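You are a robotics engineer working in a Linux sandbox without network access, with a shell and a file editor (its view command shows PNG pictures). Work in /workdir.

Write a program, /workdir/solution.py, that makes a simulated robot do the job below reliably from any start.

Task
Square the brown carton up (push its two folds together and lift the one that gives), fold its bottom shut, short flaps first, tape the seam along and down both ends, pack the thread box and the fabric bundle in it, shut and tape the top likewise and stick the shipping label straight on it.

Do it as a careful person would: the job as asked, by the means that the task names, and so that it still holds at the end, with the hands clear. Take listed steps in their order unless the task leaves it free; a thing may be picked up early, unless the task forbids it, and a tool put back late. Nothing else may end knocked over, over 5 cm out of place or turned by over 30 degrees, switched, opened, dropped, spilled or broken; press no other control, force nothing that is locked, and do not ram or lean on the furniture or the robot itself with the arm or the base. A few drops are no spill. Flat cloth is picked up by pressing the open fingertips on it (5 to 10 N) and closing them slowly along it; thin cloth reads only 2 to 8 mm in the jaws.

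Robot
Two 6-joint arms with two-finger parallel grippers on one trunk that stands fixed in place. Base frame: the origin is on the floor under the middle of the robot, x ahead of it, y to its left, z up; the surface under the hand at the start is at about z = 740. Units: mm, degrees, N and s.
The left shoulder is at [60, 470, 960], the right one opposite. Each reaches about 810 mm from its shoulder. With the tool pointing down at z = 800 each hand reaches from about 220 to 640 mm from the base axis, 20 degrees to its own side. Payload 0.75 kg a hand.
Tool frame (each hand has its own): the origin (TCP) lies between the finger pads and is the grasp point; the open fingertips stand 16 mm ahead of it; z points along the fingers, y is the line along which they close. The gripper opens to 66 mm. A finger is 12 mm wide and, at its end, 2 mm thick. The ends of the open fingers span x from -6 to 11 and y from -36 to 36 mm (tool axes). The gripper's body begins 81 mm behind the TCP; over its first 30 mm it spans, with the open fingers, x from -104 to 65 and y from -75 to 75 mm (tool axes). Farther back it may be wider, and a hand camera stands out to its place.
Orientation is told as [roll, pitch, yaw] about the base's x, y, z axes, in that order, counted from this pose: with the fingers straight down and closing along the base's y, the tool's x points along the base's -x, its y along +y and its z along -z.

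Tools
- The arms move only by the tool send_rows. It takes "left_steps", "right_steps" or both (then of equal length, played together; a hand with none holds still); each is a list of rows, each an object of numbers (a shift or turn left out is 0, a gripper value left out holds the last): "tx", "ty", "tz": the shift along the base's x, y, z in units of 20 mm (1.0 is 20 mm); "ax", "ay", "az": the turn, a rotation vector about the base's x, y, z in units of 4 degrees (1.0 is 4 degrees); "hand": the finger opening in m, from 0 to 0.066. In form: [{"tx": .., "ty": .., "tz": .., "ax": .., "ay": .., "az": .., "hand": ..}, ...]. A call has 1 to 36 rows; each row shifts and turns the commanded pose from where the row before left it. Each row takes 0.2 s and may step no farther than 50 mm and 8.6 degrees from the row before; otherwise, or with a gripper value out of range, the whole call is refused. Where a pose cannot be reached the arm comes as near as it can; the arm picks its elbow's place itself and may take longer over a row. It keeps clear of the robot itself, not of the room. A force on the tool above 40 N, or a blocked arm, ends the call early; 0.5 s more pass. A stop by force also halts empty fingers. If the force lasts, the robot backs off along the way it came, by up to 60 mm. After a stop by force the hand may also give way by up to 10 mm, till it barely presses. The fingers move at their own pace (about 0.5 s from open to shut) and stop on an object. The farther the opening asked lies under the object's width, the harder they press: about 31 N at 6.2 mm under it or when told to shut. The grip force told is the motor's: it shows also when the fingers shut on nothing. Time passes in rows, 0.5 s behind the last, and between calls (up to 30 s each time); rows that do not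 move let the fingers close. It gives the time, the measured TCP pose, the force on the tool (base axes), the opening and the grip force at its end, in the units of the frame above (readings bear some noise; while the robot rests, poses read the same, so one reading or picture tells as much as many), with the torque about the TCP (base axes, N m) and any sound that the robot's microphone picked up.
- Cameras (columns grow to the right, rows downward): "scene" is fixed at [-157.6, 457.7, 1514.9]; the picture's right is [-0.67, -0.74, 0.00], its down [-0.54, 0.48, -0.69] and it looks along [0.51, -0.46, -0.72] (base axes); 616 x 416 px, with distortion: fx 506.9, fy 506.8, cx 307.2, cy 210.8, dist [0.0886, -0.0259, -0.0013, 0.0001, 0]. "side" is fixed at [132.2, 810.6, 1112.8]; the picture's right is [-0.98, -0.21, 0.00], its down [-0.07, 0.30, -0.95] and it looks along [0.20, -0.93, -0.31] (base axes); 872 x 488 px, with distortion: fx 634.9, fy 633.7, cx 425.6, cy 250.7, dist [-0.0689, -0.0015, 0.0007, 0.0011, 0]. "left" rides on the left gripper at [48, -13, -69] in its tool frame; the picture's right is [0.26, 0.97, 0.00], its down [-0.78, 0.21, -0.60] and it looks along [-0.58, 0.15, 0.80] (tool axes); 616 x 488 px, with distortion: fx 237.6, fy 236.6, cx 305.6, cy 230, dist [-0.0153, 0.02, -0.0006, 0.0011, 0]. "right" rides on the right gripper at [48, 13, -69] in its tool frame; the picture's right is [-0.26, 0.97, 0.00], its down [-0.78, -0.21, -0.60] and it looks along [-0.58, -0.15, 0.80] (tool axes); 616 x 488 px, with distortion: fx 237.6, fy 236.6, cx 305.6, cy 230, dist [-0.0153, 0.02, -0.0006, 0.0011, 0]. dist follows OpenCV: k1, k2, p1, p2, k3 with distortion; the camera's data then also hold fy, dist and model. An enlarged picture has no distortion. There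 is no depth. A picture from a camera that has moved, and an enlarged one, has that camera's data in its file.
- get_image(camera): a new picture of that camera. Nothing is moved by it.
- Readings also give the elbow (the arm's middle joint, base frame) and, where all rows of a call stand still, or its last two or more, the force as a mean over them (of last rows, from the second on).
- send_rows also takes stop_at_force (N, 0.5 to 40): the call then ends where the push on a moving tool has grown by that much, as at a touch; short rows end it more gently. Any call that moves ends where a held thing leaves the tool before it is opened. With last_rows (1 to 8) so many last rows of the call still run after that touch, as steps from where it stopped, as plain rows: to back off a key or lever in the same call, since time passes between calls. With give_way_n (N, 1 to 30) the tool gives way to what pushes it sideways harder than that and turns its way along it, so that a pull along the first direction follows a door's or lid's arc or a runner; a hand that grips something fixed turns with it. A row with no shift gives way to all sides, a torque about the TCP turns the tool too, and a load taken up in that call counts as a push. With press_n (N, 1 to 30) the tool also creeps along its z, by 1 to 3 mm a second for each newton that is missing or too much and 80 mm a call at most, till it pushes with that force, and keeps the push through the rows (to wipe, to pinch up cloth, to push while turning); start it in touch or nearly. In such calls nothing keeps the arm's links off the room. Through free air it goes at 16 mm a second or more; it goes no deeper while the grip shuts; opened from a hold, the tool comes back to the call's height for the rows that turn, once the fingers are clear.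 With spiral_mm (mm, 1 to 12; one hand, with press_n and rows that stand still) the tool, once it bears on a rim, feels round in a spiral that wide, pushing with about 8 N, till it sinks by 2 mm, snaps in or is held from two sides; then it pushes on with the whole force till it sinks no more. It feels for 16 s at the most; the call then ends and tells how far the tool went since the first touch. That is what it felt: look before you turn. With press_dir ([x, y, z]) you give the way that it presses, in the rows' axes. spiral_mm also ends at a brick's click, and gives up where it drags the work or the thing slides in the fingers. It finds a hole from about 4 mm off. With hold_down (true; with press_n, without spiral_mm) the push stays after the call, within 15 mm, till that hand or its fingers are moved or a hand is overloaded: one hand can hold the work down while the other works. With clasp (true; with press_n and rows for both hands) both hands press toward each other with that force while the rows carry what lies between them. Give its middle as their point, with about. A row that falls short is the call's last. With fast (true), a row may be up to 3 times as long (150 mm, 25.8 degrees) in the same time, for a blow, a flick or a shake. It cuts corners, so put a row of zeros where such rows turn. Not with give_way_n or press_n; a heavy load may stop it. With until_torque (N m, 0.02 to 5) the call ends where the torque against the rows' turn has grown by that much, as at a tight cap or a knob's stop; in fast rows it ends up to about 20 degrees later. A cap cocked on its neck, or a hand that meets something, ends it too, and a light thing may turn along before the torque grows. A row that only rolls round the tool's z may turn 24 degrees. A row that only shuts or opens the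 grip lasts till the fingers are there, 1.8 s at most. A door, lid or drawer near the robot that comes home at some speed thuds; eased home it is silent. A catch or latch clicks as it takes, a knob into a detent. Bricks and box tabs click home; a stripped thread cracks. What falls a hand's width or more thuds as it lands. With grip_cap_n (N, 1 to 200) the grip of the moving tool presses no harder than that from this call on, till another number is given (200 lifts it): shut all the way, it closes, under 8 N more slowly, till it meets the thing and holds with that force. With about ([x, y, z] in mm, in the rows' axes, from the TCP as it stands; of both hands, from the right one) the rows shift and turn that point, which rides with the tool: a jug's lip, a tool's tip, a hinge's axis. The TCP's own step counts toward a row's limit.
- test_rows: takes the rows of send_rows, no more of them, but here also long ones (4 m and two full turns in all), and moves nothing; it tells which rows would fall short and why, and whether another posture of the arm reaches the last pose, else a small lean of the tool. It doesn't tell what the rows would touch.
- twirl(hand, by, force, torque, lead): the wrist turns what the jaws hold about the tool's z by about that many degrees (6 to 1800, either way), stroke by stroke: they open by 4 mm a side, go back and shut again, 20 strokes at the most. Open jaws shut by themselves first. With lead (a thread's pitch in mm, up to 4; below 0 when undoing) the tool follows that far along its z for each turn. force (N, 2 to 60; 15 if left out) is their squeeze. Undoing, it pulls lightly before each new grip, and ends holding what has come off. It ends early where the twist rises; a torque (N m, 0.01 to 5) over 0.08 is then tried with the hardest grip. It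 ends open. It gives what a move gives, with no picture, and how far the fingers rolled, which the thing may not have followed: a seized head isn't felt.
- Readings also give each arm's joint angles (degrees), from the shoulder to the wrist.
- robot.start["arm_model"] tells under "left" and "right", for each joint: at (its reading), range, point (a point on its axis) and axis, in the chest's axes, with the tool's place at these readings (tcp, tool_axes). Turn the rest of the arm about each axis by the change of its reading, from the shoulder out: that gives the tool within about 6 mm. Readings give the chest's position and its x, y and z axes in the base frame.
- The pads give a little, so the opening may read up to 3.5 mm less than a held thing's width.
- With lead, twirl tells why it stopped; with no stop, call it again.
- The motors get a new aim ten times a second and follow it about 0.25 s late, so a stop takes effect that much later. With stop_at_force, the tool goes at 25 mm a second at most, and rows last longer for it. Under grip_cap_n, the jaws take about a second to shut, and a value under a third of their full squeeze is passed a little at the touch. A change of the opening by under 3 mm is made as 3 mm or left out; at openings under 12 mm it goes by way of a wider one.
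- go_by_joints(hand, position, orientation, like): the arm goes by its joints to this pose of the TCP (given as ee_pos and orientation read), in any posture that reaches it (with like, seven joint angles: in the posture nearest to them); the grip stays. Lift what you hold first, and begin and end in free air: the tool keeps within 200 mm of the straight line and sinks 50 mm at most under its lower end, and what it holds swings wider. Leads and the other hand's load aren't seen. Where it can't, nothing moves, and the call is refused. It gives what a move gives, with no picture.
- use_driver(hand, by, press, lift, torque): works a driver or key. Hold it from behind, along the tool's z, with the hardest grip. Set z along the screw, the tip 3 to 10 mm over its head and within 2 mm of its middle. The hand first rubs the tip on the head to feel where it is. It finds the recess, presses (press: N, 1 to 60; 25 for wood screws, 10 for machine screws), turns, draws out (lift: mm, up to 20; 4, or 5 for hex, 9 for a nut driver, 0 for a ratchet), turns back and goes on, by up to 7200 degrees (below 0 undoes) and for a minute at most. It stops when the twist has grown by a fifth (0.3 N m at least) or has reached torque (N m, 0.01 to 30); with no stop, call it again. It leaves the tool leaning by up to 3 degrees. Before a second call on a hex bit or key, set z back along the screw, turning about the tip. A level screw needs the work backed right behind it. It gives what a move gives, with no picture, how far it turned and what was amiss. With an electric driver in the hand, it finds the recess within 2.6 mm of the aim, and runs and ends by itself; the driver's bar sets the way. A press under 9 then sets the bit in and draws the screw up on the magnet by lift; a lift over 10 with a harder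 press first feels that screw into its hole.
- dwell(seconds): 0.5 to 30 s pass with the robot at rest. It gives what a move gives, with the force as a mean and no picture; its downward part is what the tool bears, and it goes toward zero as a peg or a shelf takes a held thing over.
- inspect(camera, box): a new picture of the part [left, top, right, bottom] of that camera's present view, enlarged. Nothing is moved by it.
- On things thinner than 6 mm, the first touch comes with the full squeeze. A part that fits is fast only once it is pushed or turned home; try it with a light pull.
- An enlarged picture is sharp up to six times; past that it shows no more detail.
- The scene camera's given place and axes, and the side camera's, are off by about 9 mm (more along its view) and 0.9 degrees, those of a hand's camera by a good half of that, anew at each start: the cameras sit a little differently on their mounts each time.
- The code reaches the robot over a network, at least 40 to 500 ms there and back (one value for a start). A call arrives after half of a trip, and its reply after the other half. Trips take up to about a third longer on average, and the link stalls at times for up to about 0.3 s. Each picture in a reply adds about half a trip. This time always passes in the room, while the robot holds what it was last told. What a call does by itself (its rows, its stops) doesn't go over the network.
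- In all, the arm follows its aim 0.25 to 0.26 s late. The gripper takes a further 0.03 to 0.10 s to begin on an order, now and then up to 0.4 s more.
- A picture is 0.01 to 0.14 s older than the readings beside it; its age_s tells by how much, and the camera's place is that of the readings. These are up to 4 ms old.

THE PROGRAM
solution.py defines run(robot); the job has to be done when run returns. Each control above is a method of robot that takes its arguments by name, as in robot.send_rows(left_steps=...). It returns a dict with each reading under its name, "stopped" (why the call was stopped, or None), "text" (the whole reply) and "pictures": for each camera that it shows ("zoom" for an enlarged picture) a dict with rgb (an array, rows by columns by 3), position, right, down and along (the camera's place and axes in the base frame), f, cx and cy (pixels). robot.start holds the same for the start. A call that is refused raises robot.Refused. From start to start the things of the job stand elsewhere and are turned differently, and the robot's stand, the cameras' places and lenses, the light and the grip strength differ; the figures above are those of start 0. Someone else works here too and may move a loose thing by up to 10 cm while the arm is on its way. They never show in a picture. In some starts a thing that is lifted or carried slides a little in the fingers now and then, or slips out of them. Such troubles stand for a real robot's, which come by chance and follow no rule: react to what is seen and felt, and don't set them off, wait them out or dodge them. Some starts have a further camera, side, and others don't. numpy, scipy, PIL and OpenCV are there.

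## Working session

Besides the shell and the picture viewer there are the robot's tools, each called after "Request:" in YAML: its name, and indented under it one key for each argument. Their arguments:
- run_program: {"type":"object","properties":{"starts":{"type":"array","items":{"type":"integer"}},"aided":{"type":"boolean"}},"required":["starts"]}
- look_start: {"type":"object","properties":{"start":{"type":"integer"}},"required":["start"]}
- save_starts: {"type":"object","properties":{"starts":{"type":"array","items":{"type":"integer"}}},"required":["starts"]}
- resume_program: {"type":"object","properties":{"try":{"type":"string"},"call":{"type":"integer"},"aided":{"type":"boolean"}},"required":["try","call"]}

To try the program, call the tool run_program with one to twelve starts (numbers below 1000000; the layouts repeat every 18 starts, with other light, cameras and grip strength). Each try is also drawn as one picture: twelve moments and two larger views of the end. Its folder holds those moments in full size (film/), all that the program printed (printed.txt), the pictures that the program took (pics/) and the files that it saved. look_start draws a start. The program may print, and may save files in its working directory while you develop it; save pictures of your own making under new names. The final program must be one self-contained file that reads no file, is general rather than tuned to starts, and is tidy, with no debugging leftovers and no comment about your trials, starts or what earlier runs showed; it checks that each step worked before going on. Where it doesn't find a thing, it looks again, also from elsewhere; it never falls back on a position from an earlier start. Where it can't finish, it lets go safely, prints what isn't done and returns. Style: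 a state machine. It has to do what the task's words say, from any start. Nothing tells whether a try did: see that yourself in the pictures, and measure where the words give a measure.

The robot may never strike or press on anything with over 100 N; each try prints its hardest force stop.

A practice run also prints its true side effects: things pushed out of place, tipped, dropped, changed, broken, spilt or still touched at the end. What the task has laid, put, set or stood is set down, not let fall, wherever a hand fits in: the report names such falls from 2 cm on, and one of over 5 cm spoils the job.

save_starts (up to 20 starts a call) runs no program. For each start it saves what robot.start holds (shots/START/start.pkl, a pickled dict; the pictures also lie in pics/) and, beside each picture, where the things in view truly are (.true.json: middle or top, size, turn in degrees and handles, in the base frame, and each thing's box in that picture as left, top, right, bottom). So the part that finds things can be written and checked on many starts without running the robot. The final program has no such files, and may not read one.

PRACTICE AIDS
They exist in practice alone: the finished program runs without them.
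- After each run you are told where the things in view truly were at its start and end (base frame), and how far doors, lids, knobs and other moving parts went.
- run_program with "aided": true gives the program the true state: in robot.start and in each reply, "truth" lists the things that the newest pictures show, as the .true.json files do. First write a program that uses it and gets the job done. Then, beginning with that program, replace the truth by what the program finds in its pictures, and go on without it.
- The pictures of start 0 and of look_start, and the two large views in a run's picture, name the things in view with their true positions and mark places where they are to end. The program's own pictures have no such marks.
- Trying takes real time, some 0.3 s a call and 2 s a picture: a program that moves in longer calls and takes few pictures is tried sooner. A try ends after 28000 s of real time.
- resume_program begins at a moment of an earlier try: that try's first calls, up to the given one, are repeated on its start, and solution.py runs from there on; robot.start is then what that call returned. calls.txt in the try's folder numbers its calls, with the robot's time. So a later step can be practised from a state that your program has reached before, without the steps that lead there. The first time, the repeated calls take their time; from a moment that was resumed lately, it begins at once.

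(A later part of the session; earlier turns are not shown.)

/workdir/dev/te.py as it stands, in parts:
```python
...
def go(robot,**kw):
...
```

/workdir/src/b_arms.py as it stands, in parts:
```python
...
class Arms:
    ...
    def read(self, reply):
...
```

```bash
cd /workdir; cat src/h_tape.py src/i_pack.py; python3 /tmp/t4.py q 2>&1 | tail -70
```

```text
# ---------------------------------------------------------------- taping

SEAM_END = HALF[0] + CARD + ROLLER_RADIUS  # the roller's middle, as it touches an end wall


def gun_hold(pitch=GUN_PITCH, tcp=(-61, -18, 0)):
    """The tool in the gun's frame: on the handle, with the camera toward the nose."""
    return Pose(tcp, ry(-pitch) @ DOWN @ rz(180))


def rollable(hand, pose, limit=168.0):
    """The pose, rolled just enough about the fingers for the wrist to reach it."""
    roll = inverse(hand, pose)[5]
    return pose @ Pose(R=rz(-SIDE[hand] * (np.clip(roll, -limit, limit) - roll)))


def rolling(hold, box, x, z, tilt, y=0.0, push=(0, 0)):
    """The hand's pose with the roller's middle x along the seam and z over the top, pushing along and up.

    Under load the gun twists a little about the fingers.
    """
    gun = box @ Pose((x, y, z + CARD), ry(tilt) @ NOSE_DOWN) @ Pose(-ROLLER)
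    hand = gun @ hold
    force = box.R @ (push[0], 0, push[1])
    load = hand.pushing(force, gun(ROLLER)).push + hand.pushing(GUN_WEIGHT * EZ, gun(GUN_BALANCE)).push
    twist = np.clip(0.007 * load[3:] @ hand.R[:, 2], -6, 6)
    return (hand @ Pose(R=rz(twist))).pushing(force, gun(ROLLER))


def in_gun_reach(box):
    """Whether the gun can be taken from end to end of a carton that stands so."""
    stations = ((SEAM_END + 14, -46, -7), (SEAM_END + 4, 24, -15), (-SEAM_END, -50, -68))
    return min(ease("right", rolling(gun_hold(), box, *station)) for station in stations) > 9 and not astray(box, 60, 18)


def gun_grip(lying):
    """The hand on the handle of the gun as it lies."""
    return rollable("right", lying @ gun_hold(5, (-48, -17, 5)))


def holds_gun(job):
    return 15 < job.arms.opening["right"] < 36


def gun_aloft(job):
    """Two poses high over the gun's place: as it was picked up, and turned for the seam."""
    high = gun_grip(job.gun_home).shifted(230 * EZ)
    return high, Pose(high.p + 40 * EZ, axes(-EZ, y=rolling(job.gun_hold, work_place(0), 0, 0, 0).R[:, 1]))


def take_gun(job):
    """Picks the tape gun up; in a light grip it tips, nose down, until its handle rests against the hand."""
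    arms = job.arms
    job.eyes.thing("tape gun", "right")
    lying = job.approach("tape gun", lambda: {"right": gun_grip(job.eyes.pose("tape gun")).shifted(65 * EZ)}, {"right": 56})
    job.gun_home = job.gun_home or lying
    job.must(arms.move({"right": gun_grip(lying)}, step=9), "met something at the tape gun")
    arms.grip({"right": 0}, rows=7, grip_cap_n=12)
    job.note("gripped")
    job.must(holds_gun(job), "missed the tape gun")
    arms.carry("right", GUN_WEIGHT, gun_hold().inv()(GUN_BALANCE))
    job.must(arms.shift({"right": 230 * EZ}, step=14), "could not lift the tape gun")
    arms.grip({"right": 0}, grip_cap_n=200)
    job.note("up")
    job.gun_hold = job.eyes.gun_hold()
    return tape_seam


def tape_seam(job):
    """Rolls one strip up the far end, along the seam and down the near end, and cuts it off.

    The tape rips as it is laid and snaps as it is cut. A strip that did not sound so is laid over again.
    """
    arms, box, end = job.arms, job.box, SEAM_END
    holding = arms.aim["left"]
    job.strip_sounded_right[job.end] = False

    def roll(*stations, step=5):
        """Each station: x, z and tilt of the roller, and its push along and up, which the left hand counters."""
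        right = [rolling(job.gun_hold, box, x, z, tilt, push=push) for x, z, tilt, *push in stations]
        left = [holding.pushing(holding.push[:3] - 0.6 * along * (abs(along) > 2) * box.R[:, 0]) for *_, along, _ in stations]
        job.must(arms.move({"left": left, "right": right}, step=step, spin=3), "the tape gun was stopped on the carton")

    def stick(x, z, tilt, way, pushes):
        """Presses harder and harder till the tape is heard; gives the push with which to roll on."""
        arms.sounds[:] = [sound for sound in arms.sounds if sound != "rip"]
        for push in pushes:
            roll((x, z, tilt, *(push * vec(*way))))
            if "rip" in arms.sounds:
                break
        return push + 1.5

    def listen(where):
        job.must("rip" in arms.sounds and "snap" not in arms.sounds, "the tape did not stick " + where)
        arms.sounds.clear()

    arms.swing({"right": gun_aloft(job)[1]})
    arms.swing({"right": rolling(job.gun_hold, box, end + 20, -10, -7, -150)})
    job.must(arms.move({"right": rolling(job.gun_hold, box, end + 14, -46, -7)}, step=15), "met something behind the carton")
    arms.settle(["right"])
    job.note("ready")
    job.gun_hold = job.eyes.gun_hold()
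    arms.sounds.clear()
    roll((end + 8, -46, -7, 0, 0), (end, -46, -7, 0, 0), step=6)
    force = stick(end, -46, -7, (-1, 0), (5, 6, 7, 8))
    job.note("on far")
    roll((end, -12, -13, -force, 0))
    arms.trim("right", EZ)
    job.note("far top")
    listen("to the far end")
    roll((end + 4, -6, -15, 0, 0), (end + 4, 24, -15, 0, 0), step=10)
    arms.settle(["right"])
    roll((97, 22, -15, 0, 0), step=10)
    arms.settle(["right"])
    job.note("over")
    roll((97, ROLLER_RADIUS, -15, 0, -11))
    job.must(arms.lead("right")[2] < 14, "the roller missed the top")
    flat = ROLLER_RADIUS - max(arms.lead("right")[2], 0)
    force = stick(97, flat, -15, (0, -1), (11, 13.5, 16, 18.5))
    job.note("on top")
    roll((60, flat, -15, -1, -force), (10, flat, -15, -1, -force), step=9)
    listen("along the seam")
    job.note("mid")

    side = box @ tool((0, 56, CARD), leaning(EY, 50, EY))
    arms.move({"left": Pose(holding.p + box.R @ (-30, 20, 50), holding.R)}, step=12)
    arms.swing({"left": Pose(box((-80, 130, 80)), holding.toward(side, 0.5).R)})
    arms.swing({"left": side.shifted(box.R @ (0, 25, 45))})
    arms.move({"left": side.shifted(20 * EZ)})
    arms.settle(["left"])
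    holding = side.pushing(-17 * EZ)
    job.must(arms.move({"left": holding}, step=8), "could not hold the carton")
    job.note("side")

    roll((-60, flat, -18, -1, -force), (-101, flat, -26, -1, 0.5 - force), step=9)
    job.note("off")
    roll((-106, flat, -30, 0, 0), step=30)
    job.gun_hold = job.eyes.gun_hold()
    roll((-end - 10, 6, -45, 0, 0), (-end - 10, -11, -66, 0, 0), step=30)
    arms.settle(["right"])
    job.note("round")
    listen("along the seam")
    roll((-end, -11, -68, 0, 0), step=4)
    force = stick(-end, -11, -68, (1, 0), (5, 6, 7, 8))
    job.note("edge")
    roll((-end, -50, -68, force, 0))
    arms.trim("right", EZ, 5)
    job.note("wall")
    listen("to the near end")
    job.strip_sounded_right[job.end] = True
    for station in ((-end - 7, -50, -66, 0, 0), (-end - 10, -64, -52, 0, 0), (-end - 20, -64, -34, 0, 0)):
        if "snap" not in arms.sounds:
            roll(station)
    job.note("cut")
    return leave_seam


def leave_seam(job):
    """Takes the gun off to the right of the carton, which the left hand holds down till then."""
    arms, box = job.arms, job.box
    if not holds_gun(job):
        return start_over
    x, y, z = (box.inv() @ arms.at["right"] @ job.gun_hold.inv())(ROLLER)
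    if y > -130:
        arms.move({"left": arms.aim["left"].pushing(-17 * (arms.tip("left")[2] < box.p[2] + 20) * EZ)})
        off_wall = (12 * np.sign(x) * (abs(x) > HALF[0]), 0, 15)
        arms.move({"right": [arms.aim["right"].shifted(box.R @ off_wall).pushing(np.zeros(3)),
                             rolling(job.gun_hold, box, x + off_wall[0], 40, -25 if x < 0 else -12, -60)]}, step=15)
        arms.move({"right": rolling(job.gun_hold, box, 0.4 * x, 50, -10, -190),
                   "left": Pose(arms.aim["left"].p + box.R @ (0, 50, 70), arms.aim["left"].R)})
    return return_gun


def lift_gun(job):
    """Lifts the gun, if the hand still has it, so that it can be laid back."""
    arms = job.arms
    if not holds_gun(job):
        return start_over
    arms.carry("right", GUN_WEIGHT, gun_hold().inv()(GUN_BALANCE))
    arms.shift({"right": max(TABLE + 250 - arms.at["right"].p[2], 20) * EZ}, step=14)
    arms.grip({"right": 0}, grip_cap_n=200)
    arms.settle(["right"])
    return return_gun


def return_gun(job):
    """Sets the gun's nose down where it lay and lowers its handle round that point."""
    arms = job.arms
    high, turned = gun_aloft(job)
    nose = job.gun_home((ROLLER[0] + ROLLER_RADIUS, 0, 0)) * (1, 1, 0) + (TABLE + 3) * EZ
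    level = gun_grip(job.gun_home).shifted(job.gun_home.R @ (-10, 0, -2))

    def lowered(dip):
        return Pose(level.turned(job.gun_home.R @ (0, dip, 0), nose).p, level.R)

    arms.swing({"right": turned})
    arms.swing({"right": high})
    arms.move({"right": lowered(43).shifted(25 * EZ)})
    arms.settle(["right"])
    job.note("over")
    arms.move({"right": lowered(43)}, step=8, grips={"right": 0}, grip_cap_n=12)
    arms.carry("right", 1.5)
    job.must(arms.move({"right": [lowered(a) for a in range(40, -1, -4)]}, step=10), "could not lay the tape gun down")
    job.note("down")
    arms.carry("right", 0)
    arms.grip({"right": 50}, grip_cap_n=200)
    arms.shift({"right": -70 * level.R[:, 2] + 60 * EZ}, step=20)
    job.note("laid")
    job.gun_home = None
    return look_at_carton
# ---------------------------------------------------------------- turning over and packing

def facing_away(thing, hand):
    """The frame of a thing that looks the same from both ends, with its x away from a hand's shoulder."""
    return thing @ Pose(R=rz(180 * (thing.R[:, 0] @ (thing.p - shoulder(hand)) < 0)))


def tipping(start, goal, reach, stand):
    """The way of a carton's middle while it is tipped by 90 degrees, near side up, just over the table.

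    It reaches so far ahead of its middle, and stands so far under it.
    """
    way = []
    for angle in np.arange(0, 91, 7.5):
        pose = start.toward(goal, angle / 90) @ Pose(R=ry(angle))
        pose.p[2] = TABLE + reach * sin(angle) + stand * cos(angle) + 15
        way.append(pose)
    return way + [way[-1].shifted(-17 * EZ)]


def side_flap_holds(span, height, pitch, splay):
    """Both hands' holds, from the lying carton's middle, on the two upright flaps at its near end."""
    return {h: Pose((-106, SIDE[h] * (span + CARD / 2), height), axes((cos(pitch), 0, -sin(pitch)), x=-EZ))
            .turned(-SIDE[h] * splay * EZ, vec(-HEIGHT / 2, SIDE[h] * span, 0)) for h in HANDS}


def stand_up(job, holds, reach, stand, goal):
    """Stands the lying carton up on its far end."""
    arms = job.arms

    def middle():
        return flat_pose(*job.box.p[:2], job.box.yaw, TABLE + stand)

    def astride(hand, back=0.0):
        return middle() @ holds[hand].shifted(-SIDE[hand] * 9 * EY) @ Pose(-back * EZ)

    job.approach("carton", lambda: {h: astride(h, 55) for h in HANDS})
    lying = middle()
    job.must(arms.move({h: [astride(h), lying @ holds[h]] for h in HANDS}, step=10), "met something at the flaps")
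    arms.grip(dict.fromkeys(HANDS, 0), rows=5)
    job.note("pinched")
    job.must(min(arms.opening.values()) > 1, "missed a flap")
    job.must(arms.move({h: [pose @ holds[h] for pose in tipping(lying, goal, reach, stand)] for h in HANDS}, step=14, spin=4),
             "could not stand the carton up")
    job.note("stood")
    arms.grip(dict.fromkeys(HANDS, 50))
    arms.shift({h: 50 * EZ + goal.R @ (-15, 10 * SIDE[h], 0) for h in HANDS})


def turn_over(job):
    """Clasps the carton between the open hands and lays it on its far end."""
    arms = job.arms

    def middle():
        return job.box.shifted(-HEIGHT / 2 * EZ)

    def slanted(hand, slant):
        side = SIDE[hand]
        return tool((-42, side * (HALF[1] + CARD), 4),
                    axes((sin(slant), -side * cos(slant), 0), x=-vec(cos(slant), side * sin(slant), 0)))

    first = {h: easiest(h, [middle()], [slanted(h, s) for s in slants]) for h, slants in (("left", (28, 20, 36)), ("right", (10, 3, -4, 18)))}
    last = {"left": slanted("left", 28), "right": slanted("right", 20)}

    def clasp(hand, share, gap=0.0, push=0.0):
        pose = way[round(share * (len(way) - 1))] if share else middle()
        outward = SIDE[hand] * pose.R[:, 1]
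        return (pose @ first[hand].toward(last[hand], share)).shifted(gap * outward).pushing(-push * outward)

    job.approach("carton", lambda: {h: clasp(h, 0, 35) for h in HANDS}, dict.fromkeys(HANDS, 56))
    job.stances = ("bottom", "tipped")
    way = [pose.shifted(3 * EZ) for pose in tipping(middle(), flat_pose(450, -30, -3), HALF[0] + CARD, HEIGHT / 2 + FLAP)]
    way[-1] = way[-2].shifted(-20 * EZ)
    job.must(arms.move({h: [clasp(h, 0), clasp(h, 0, push=9)] for h in HANDS}, step=8), "could not clasp the carton")
    job.note("clasped")
    job.must(arms.move({h: [clasp(h, s, push=9) for s in np.linspace(0.01, 1, len(way))] for h in HANDS}, step=12, spin=4),
             "could not tip the carton")
    job.note("tipped")
    arms.move({h: [clasp(h, 1), clasp(h, 1, 35)] for h in HANDS}, step=10)
    return look_at_carton


def stand_on_bottom(job):
    """Takes the tipped carton by its long flaps and stands it on its taped bottom."""
    job.stances = ("tipped", "top")
    stand_up(job, side_flap_holds(HALF[1], 12, 20, 17), HEIGHT / 2 + CARD, HALF[0] + CARD, flat_pose(402, -30, -4))
    return look_at_carton


GOODS = {"thread box": ("left", vec(125, 52, 44)), "fabric bundle": ("right", vec(130, 54, 38))}


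def still_to_pack(job):
    """The goods that are not in the carton: what was taken there counts once it has been seen in it."""
    job.packed |= {name for name in job.taken if job.eyes.shows_inside(name)}
    return [name for name in GOODS if name not in job.packed]


def pack(job):
    """Lays the next of the goods into the carton, lengthwise against the wall across from the hand."""
    arms = job.arms
    name = still_to_pack(job)[0]
    hand, size = GOODS[name]
    side = SIDE[hand]
    hold = tool((0, 0, size[2] - 21), leaning(-EX, 12, -EX))

    def grip(height):
        return {hand: (facing_away(job.eyes.pose(name), hand) @ hold).shifted(height * EZ)}

    def inside(across, height, tilt):
        """The thing's underside so far across, and its lower edge so high over the floor."""
        lift = CARD - HEIGHT + height + size[1] / 2 * sin(tilt)
        return job.box @ Pose((-3, -side * across, lift), rx(-side * tilt)) @ hold

    job.eyes.thing(name, hand)
    job.approach(name, lambda: grip(70))
    job.must(arms.move(grip(0), step=8), "met something at the " + name)
    arms.grip({hand: 0}, rows=5)
    job.note("gripped")
    job.must(arms.opening[hand] > 35, "missed the " + name)
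    job.taken[name] = grip(0)[hand]
    arms.carry(hand, 1.0)
    job.must(arms.shift({hand: 80 * EZ}, step=14), "could not lift the " + name)
    job.find_carton([other for other in HANDS if other != hand])
    arms.travel({hand: inside(0, 195, 10)}, margin=55)
    job.note("carried")
    job.must(arms.opening[hand] > 35, "lost the " + name)
    job.must(arms.move({hand: [inside(5, 95, 12), inside(42, 55, 20)]}, step=12), "could not get into the carton")
    job.must(arms.move({hand: inside(44, 8, 20)}, step=8), "could not lay the " + name + " down")
    job.note("in")
    arms.carry(hand, 0)
    arms.grip({hand: size[1] + 10})
    job.note("let go")
    arms.move({hand: [inside(32, 50, 20), inside(5, 110, 12), inside(0, 170, 10)]}, step=12)
    return look_at_carton


def put_back(job):
    """Sets goods that a hand still has down where they were taken."""
    arms = job.arms
    for name, grip in job.taken.items():
        hand, size = GOODS[name]
        if name not in job.packed and 35 < arms.opening[hand] < size[1] + 4:
            arms.shift({hand: max(TABLE + 210 - arms.at[hand].p[2], 20) * EZ}, step=14)
            arms.travel({hand: grip.shifted(70 * EZ)}, margin=55)
            arms.move({hand: grip.shifted(2 * EZ)}, step=8)
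    return start_over
place_flat -> look_at_carton t 12 ease {'r': (18, 'approached'), 'l': (23, 'pressed')}
snap_open -> look_at_carton t 33 ease {'r': (28, 'in'), 'l': (28, '35')}
square_up -> look_at_carton t 38 ease {'r': (34, 'approached'), 'l': (22, '86')}
stand_tube -> look_at_carton t 20 ease {'r': (17, 'approached'), 'l': (18, 'pinched')}
place_carton -> look_at_carton t 25 ease {'r': (15, 'approached'), 'l': (11, 'bent')}
fold_short_flaps -> look_at_carton t 19 ease {'r': (29, 'approached'), 'l': (23, 'approached')}
fold_long_flaps -> hand_over t 44 ease {'r': (41, 'B75'), 'l': (32, 'A90')}
slide_carton -> look_at_carton t 18 ease {'r': (15, 'slid'), 'l': (28, 'slid')}
slide_carton -> look_at_carton t 18 ease {'r': (15, 'slid'), 'l': (28, 'approached')}
hold_shut -> hand_over t 9 ease {'r': (45, '^'), 'l': (36, 'approached')}
hand_over -> take_gun t 6 ease {'l': (35, '^'), 'r': (41, 'held')}
take_gun -> tape_seam t 21 ease {'r': (6, '^')}
tape_seam -> leave_seam t 58 ease {'r': (13, '^'), 'l': (29, 'edge')}
leave_seam -> return_gun t 6 ease {'l': (29, '^'), 'r': (53, '^')}
return_gun -> look_at_carton t 19 ease {'r': (5, '^')}
turn_over -> look_at_carton t 19 ease {'r': (26, 'approached'), 'l': (27, '^')}
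stand_on_bottom -> look_at_carton t 20 ease {'r': (21, 'approached'), 'l': (21, 'pinched')}
place_carton -> look_at_carton t 20 ease {'r': (16, 'bent'), 'l': (5, 'bent')}
pack -> look_at_carton t 31 ease {'l': (4, 'gripped'), 'r': (41, 'gripped')}
pack -> look_at_carton t 34 ease {'r': (23, 'gripped'), 'l': (40, 'gripped')}
fold_short_flaps -> look_at_carton t 16 ease {'r': (20, 'approached'), 'l': (21, 'deep')}
fold_long_flaps -> hand_over t 44 ease {'r': (28, 'B75'), 'l': (23, 'A90')}
slide_carton -> look_at_carton t 18 ease {'r': (9, 'approached'), 'l': (20, 'approached')}
slide_carton -> look_at_carton t 18 ease {'r': (9, 'approached'), 'l': (20, 'approached')}
hold_shut -> hand_over t 10 ease {'r': (36, 'approached'), 'l': (28, 'approached')}
hand_over -> take_gun t 6 ease {'l': (28, '^'), 'r': (39, '^')}
take_gun -> tape_seam t 21 ease {'r': (6, '^')}
tape_seam -> leave_seam t 58 ease {'r': (13, '^'), 'l': (20, 'edge')}
leave_seam -> return_gun t 6 ease {'l': (20, '^'), 'r': (44, '^')}
return_gun -> look_at_carton t 19 ease {'r': (5, '^')}
take_label -> lay_label t 20 ease {'l': (31, '^')}
lay_label -> look_at_carton t 25 ease {'r': (26, 'out'), 'l': (30, 'label over')}
wipe_label -> look_at_carton t 23 ease {'r': (24, '^')}
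None []
```

```bash
cd /workdir; cat dev/te.py; cat > solution.py <<'E'
exec(open('/workdir/dev/ex.py').read())
def run(robot):
    go(robot,limit=4,seconds=1700,snaps=('pregrasp','label over','label laid','drawn','wiped','opened','out','pressed'),shots=('wiped','cut','stood'))
E
```

```text
"""dev wrappers: logging eyes/job, state snapshots for resuming"""
import traceback,json
def parse(T):
    B=tube(T); end='top' if B.R[2,2]>0 else 'bottom'; yaw=wrap(B.yaw+45,180)-45
    H=Pose(B.p+(0,0,50.5),rz(yaw)); ang={}
    for n,t in T.items():
        if n.endswith(end+' flap'):
            q=H.inv()(t['pivot']); ang[('left' if q[1]>0 else 'right') if abs(q[1])>40 else ('far' if q[0]>0 else 'near')]=t['now']
    return H,ang,end,np.degrees(np.arccos(abs(B.R[2,2])))
def true_tube(T):
    if 'brown carton' in T: t=T['brown carton']; return vec(*t['centre'][:2],t['yaw']+90,wall(T))
    a,b=[vec(*T['brown carton front %s flap'%e]['centre']) for e in('bottom','top')]; return vec(*((a+b)/2)[:2],heading(b-a),wall(T))
def true_box(T):
    H,ang,end,tilt=parse(T); return vec(*H.p[:2],H.yaw,wall(T),*[ang.get(k,999) for k in FLAPS]),end,tilt
TNAMES={'thread box':'thread box','label':'shipping label','fabric bundle':'fabric bundle','tape gun':'red tape gun'}
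def truthline(T,name,stance):
    try:
        if name!='carton': t=T[TNAMES[name]]; return I(t['centre'][:2])+' '+I(t['yaw']+90*(name=='label'))
        if stance=='lying': return I(true_tube(T))
        if stance=='tipped': B=tube(T); return I(B.p)+' z '+I(100*B.R[:,2])
        v,end,tilt=true_box(T); return I(v).replace('999','?')+(f' tilt {tilt:.0f} z {parse(T)[0].p[2]:.0f}' if tilt>1.5 else '')
    except Exception: return ''
_Eyes,_Job=Eyes,Job
class Stop(Exception): pass
class Tap:
    def __init__(s,robot): s.r=robot; s.pics={}; s.T={}
    def get_image(s,camera):
        o=s.r.get_image(camera=camera); s.pics[camera]=o['pictures'][camera]
        for t in o.get('truth',[]): s.T[t['name']]=t
        return o
class Eyes(_Eyes):
    state=''; n=0
    def __init__(s,robot,arms): _Eyes.__init__(s,Tap(robot),arms)
    def save(s,tag):
        t=s.robot; T=t.T
        if t.pics:
            with open('looks.pkl','ab') as f: pickle.dump(dict(tag=tag,state=s.state,n=t.r._n,pics=t.pics,at={h:(p.p,p.R) for h,p in s.arms.reading.items()},joints=dict(s.arms.joints),opening=dict(s.arms.opening),truth=T,cal=(s.calibration.errors,s.calibration.root,{h:list(v) for h,v in s.calibration.seats.items()}),seen={k:(skey(f.shape),f.values) for k,f in s.seen.items()}),f)
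            s.n+=1
        t.pics={}; t.T={}; return T
    def views_from(s,*a):
        if s.save('missed'): print('   (no find)')
        return _Eyes.views_from(s,*a)
    def accept(s,name,fit):
        n=s.n; T=s.save(name); r=_Eyes.accept(s,name,fit); k=skey(fit.shape)
        print(f'   L{n} {k[:6]} {I(fit.values)} f{fit.found:.2f}/{fit.sought:.0f} | T',truthline(T,name,k)); return r
    def again(s,name,hands):
        r=_Eyes.again(s,name,hands)
        if not r: print(f'   L{s.n} NOT SEEN AGAIN',truthline(s.save('lost'),name,skey(s.seen[name].shape)))
        return r
    def gun_hold(s):
        try: H=_Eyes.gun_hold(s)
        finally: n=s.n; T=s.save('gun_hold')
        t=T.get('red tape gun'); G=s.arms.at['right']@H.inv()
        print(f'   L{n} gun alpha',I(heading((-H.R[2,2],H.R[0,2]))),'tcp',I(H.p),'centre',I(G.p),'| T',t and t['centre']); return H
    def snap(s,tag,hands=HANDS):
        for h in hands: s.robot.get_image(h)
        print(f'   L{s.n} snap',tag); return s.save(tag)
def skey(shape): return next(k for k,v in {**STANCES,**THINGS,'stuck':STUCK_LABEL}.items() if v is shape)
def _plain(o):
    if isinstance(o,Pose): return ('POSE',o.p,o.R,o.push)
    if isinstance(o,dict): return {k:_plain(v) for k,v in o.items()}
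    if isinstance(o,tuple): return tuple(_plain(v) for v in o)
    return o
def _posed(o):
    if isinstance(o,tuple) and len(o)==4 and isinstance(o[0],str) and o[0]=='POSE': return Pose(*o[1:])
    if isinstance(o,dict): return {k:_posed(v) for k,v in o.items()}
    if isinstance(o,tuple): return tuple(_posed(v) for v in o)
    return o
OPT={}
class Job(_Job):
    def __init__(s,robot):
        _Job.__init__(s,robot); s.first=None
        if robot.start['t']>1: s.restore(robot)
    def snapshot(s,state):
        a,e=s.arms,s.eyes
        d=dict(t=a.reply['t'],n=s.robot._n,state=state.__name__,pos={h:a.reading[h].p for h in HANDS},job={k:v for k,v in s.__dict__.items() if k not in('robot','arms','eyes','first')},aim=a.aim,obstacle=a.obstacle,
               drives={h:d.__dict__ for h,d in a.drives.items()},cal=e.calibration.__dict__,seen={k:(skey(f.shape),f.values) for k,f in e.seen.items()})
        with open('states.pkl','ab') as f: pickle.dump(_plain(d),f)
    def restore(s,robot):
        f=open(f"/workdir/runs/{OPT['resume'][0]}/states.pkl",'rb'); L=[]
        while True:
            try: L.append(pickle.load(f))
            except EOFError: break
        d=_posed([x for x in L if x['n']==OPT['resume'][1]][-1]); a,e=s.arms,s.eyes
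        s.__dict__.update(d['job']); a.obstacle=d['obstacle']; e.calibration.__dict__.update(d['cal'])
        for h in HANDS: a.drives[h].__dict__.update(d['drives'][h])
        a.read(robot.start); a.aim=d['aim']; s.first=globals()[OPT.get('first',d['state'])]
        for k,(key,v) in d['seen'].items(): e.seen[k]=type('F',(),dict(shape={**STANCES,**THINGS}[key],values=v,views=[],cameras=[]))()
        print('restored',d['state'],'off',[I(a.reading[h].p-d['pos'][h]) for h in HANDS])
    def note(s,tag):
        if callable(tag):
            s.eyes.state=tag.__name__; s.snapshot(tag)
            print('==',tag.__name__,'#',s.robot._n,'t',I(s.arms.reply['t']))
            if (tag.__name__,s.end) in OPT.get('until',()) or s.retries>=OPT.get('limit',9) and tag not in(look_at_carton,start_over) or s.arms.reply['t']>OPT.get('seconds',1e9): raise Stop()
            return
        show(s.arms,'  '+tag)
        if tag in OPT.get('snaps',()) or tag=='trouble':
            T=s.eyes.snap(tag)
            if T and 'carton' in s.eyes.seen: print('      T',truthline(T,'carton',skey(s.eyes.seen['carton'].shape)))
        if tag in OPT.get('shots',()) or tag=='trouble': zoom(s.robot,'scene',(410,-40,860),430)
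_run=run
def go(robot,**kw):
    log(); robot=Rec(robot); OPT.update(kw)
    try:
        if 'resume' in kw:
            src=open('/workdir/src/z_run.py').read(); src=src[src.index('def run('):].replace('def run(','def run2(').replace('    while state ','    state = job.first\n    while state ')
            exec(src,globals()); run2(robot)
        else: _run(robot)
        print('RETURNED')
    except Stop: print('STOPPED')
    except Exception: print(traceback.format_exc()[-900:])
```

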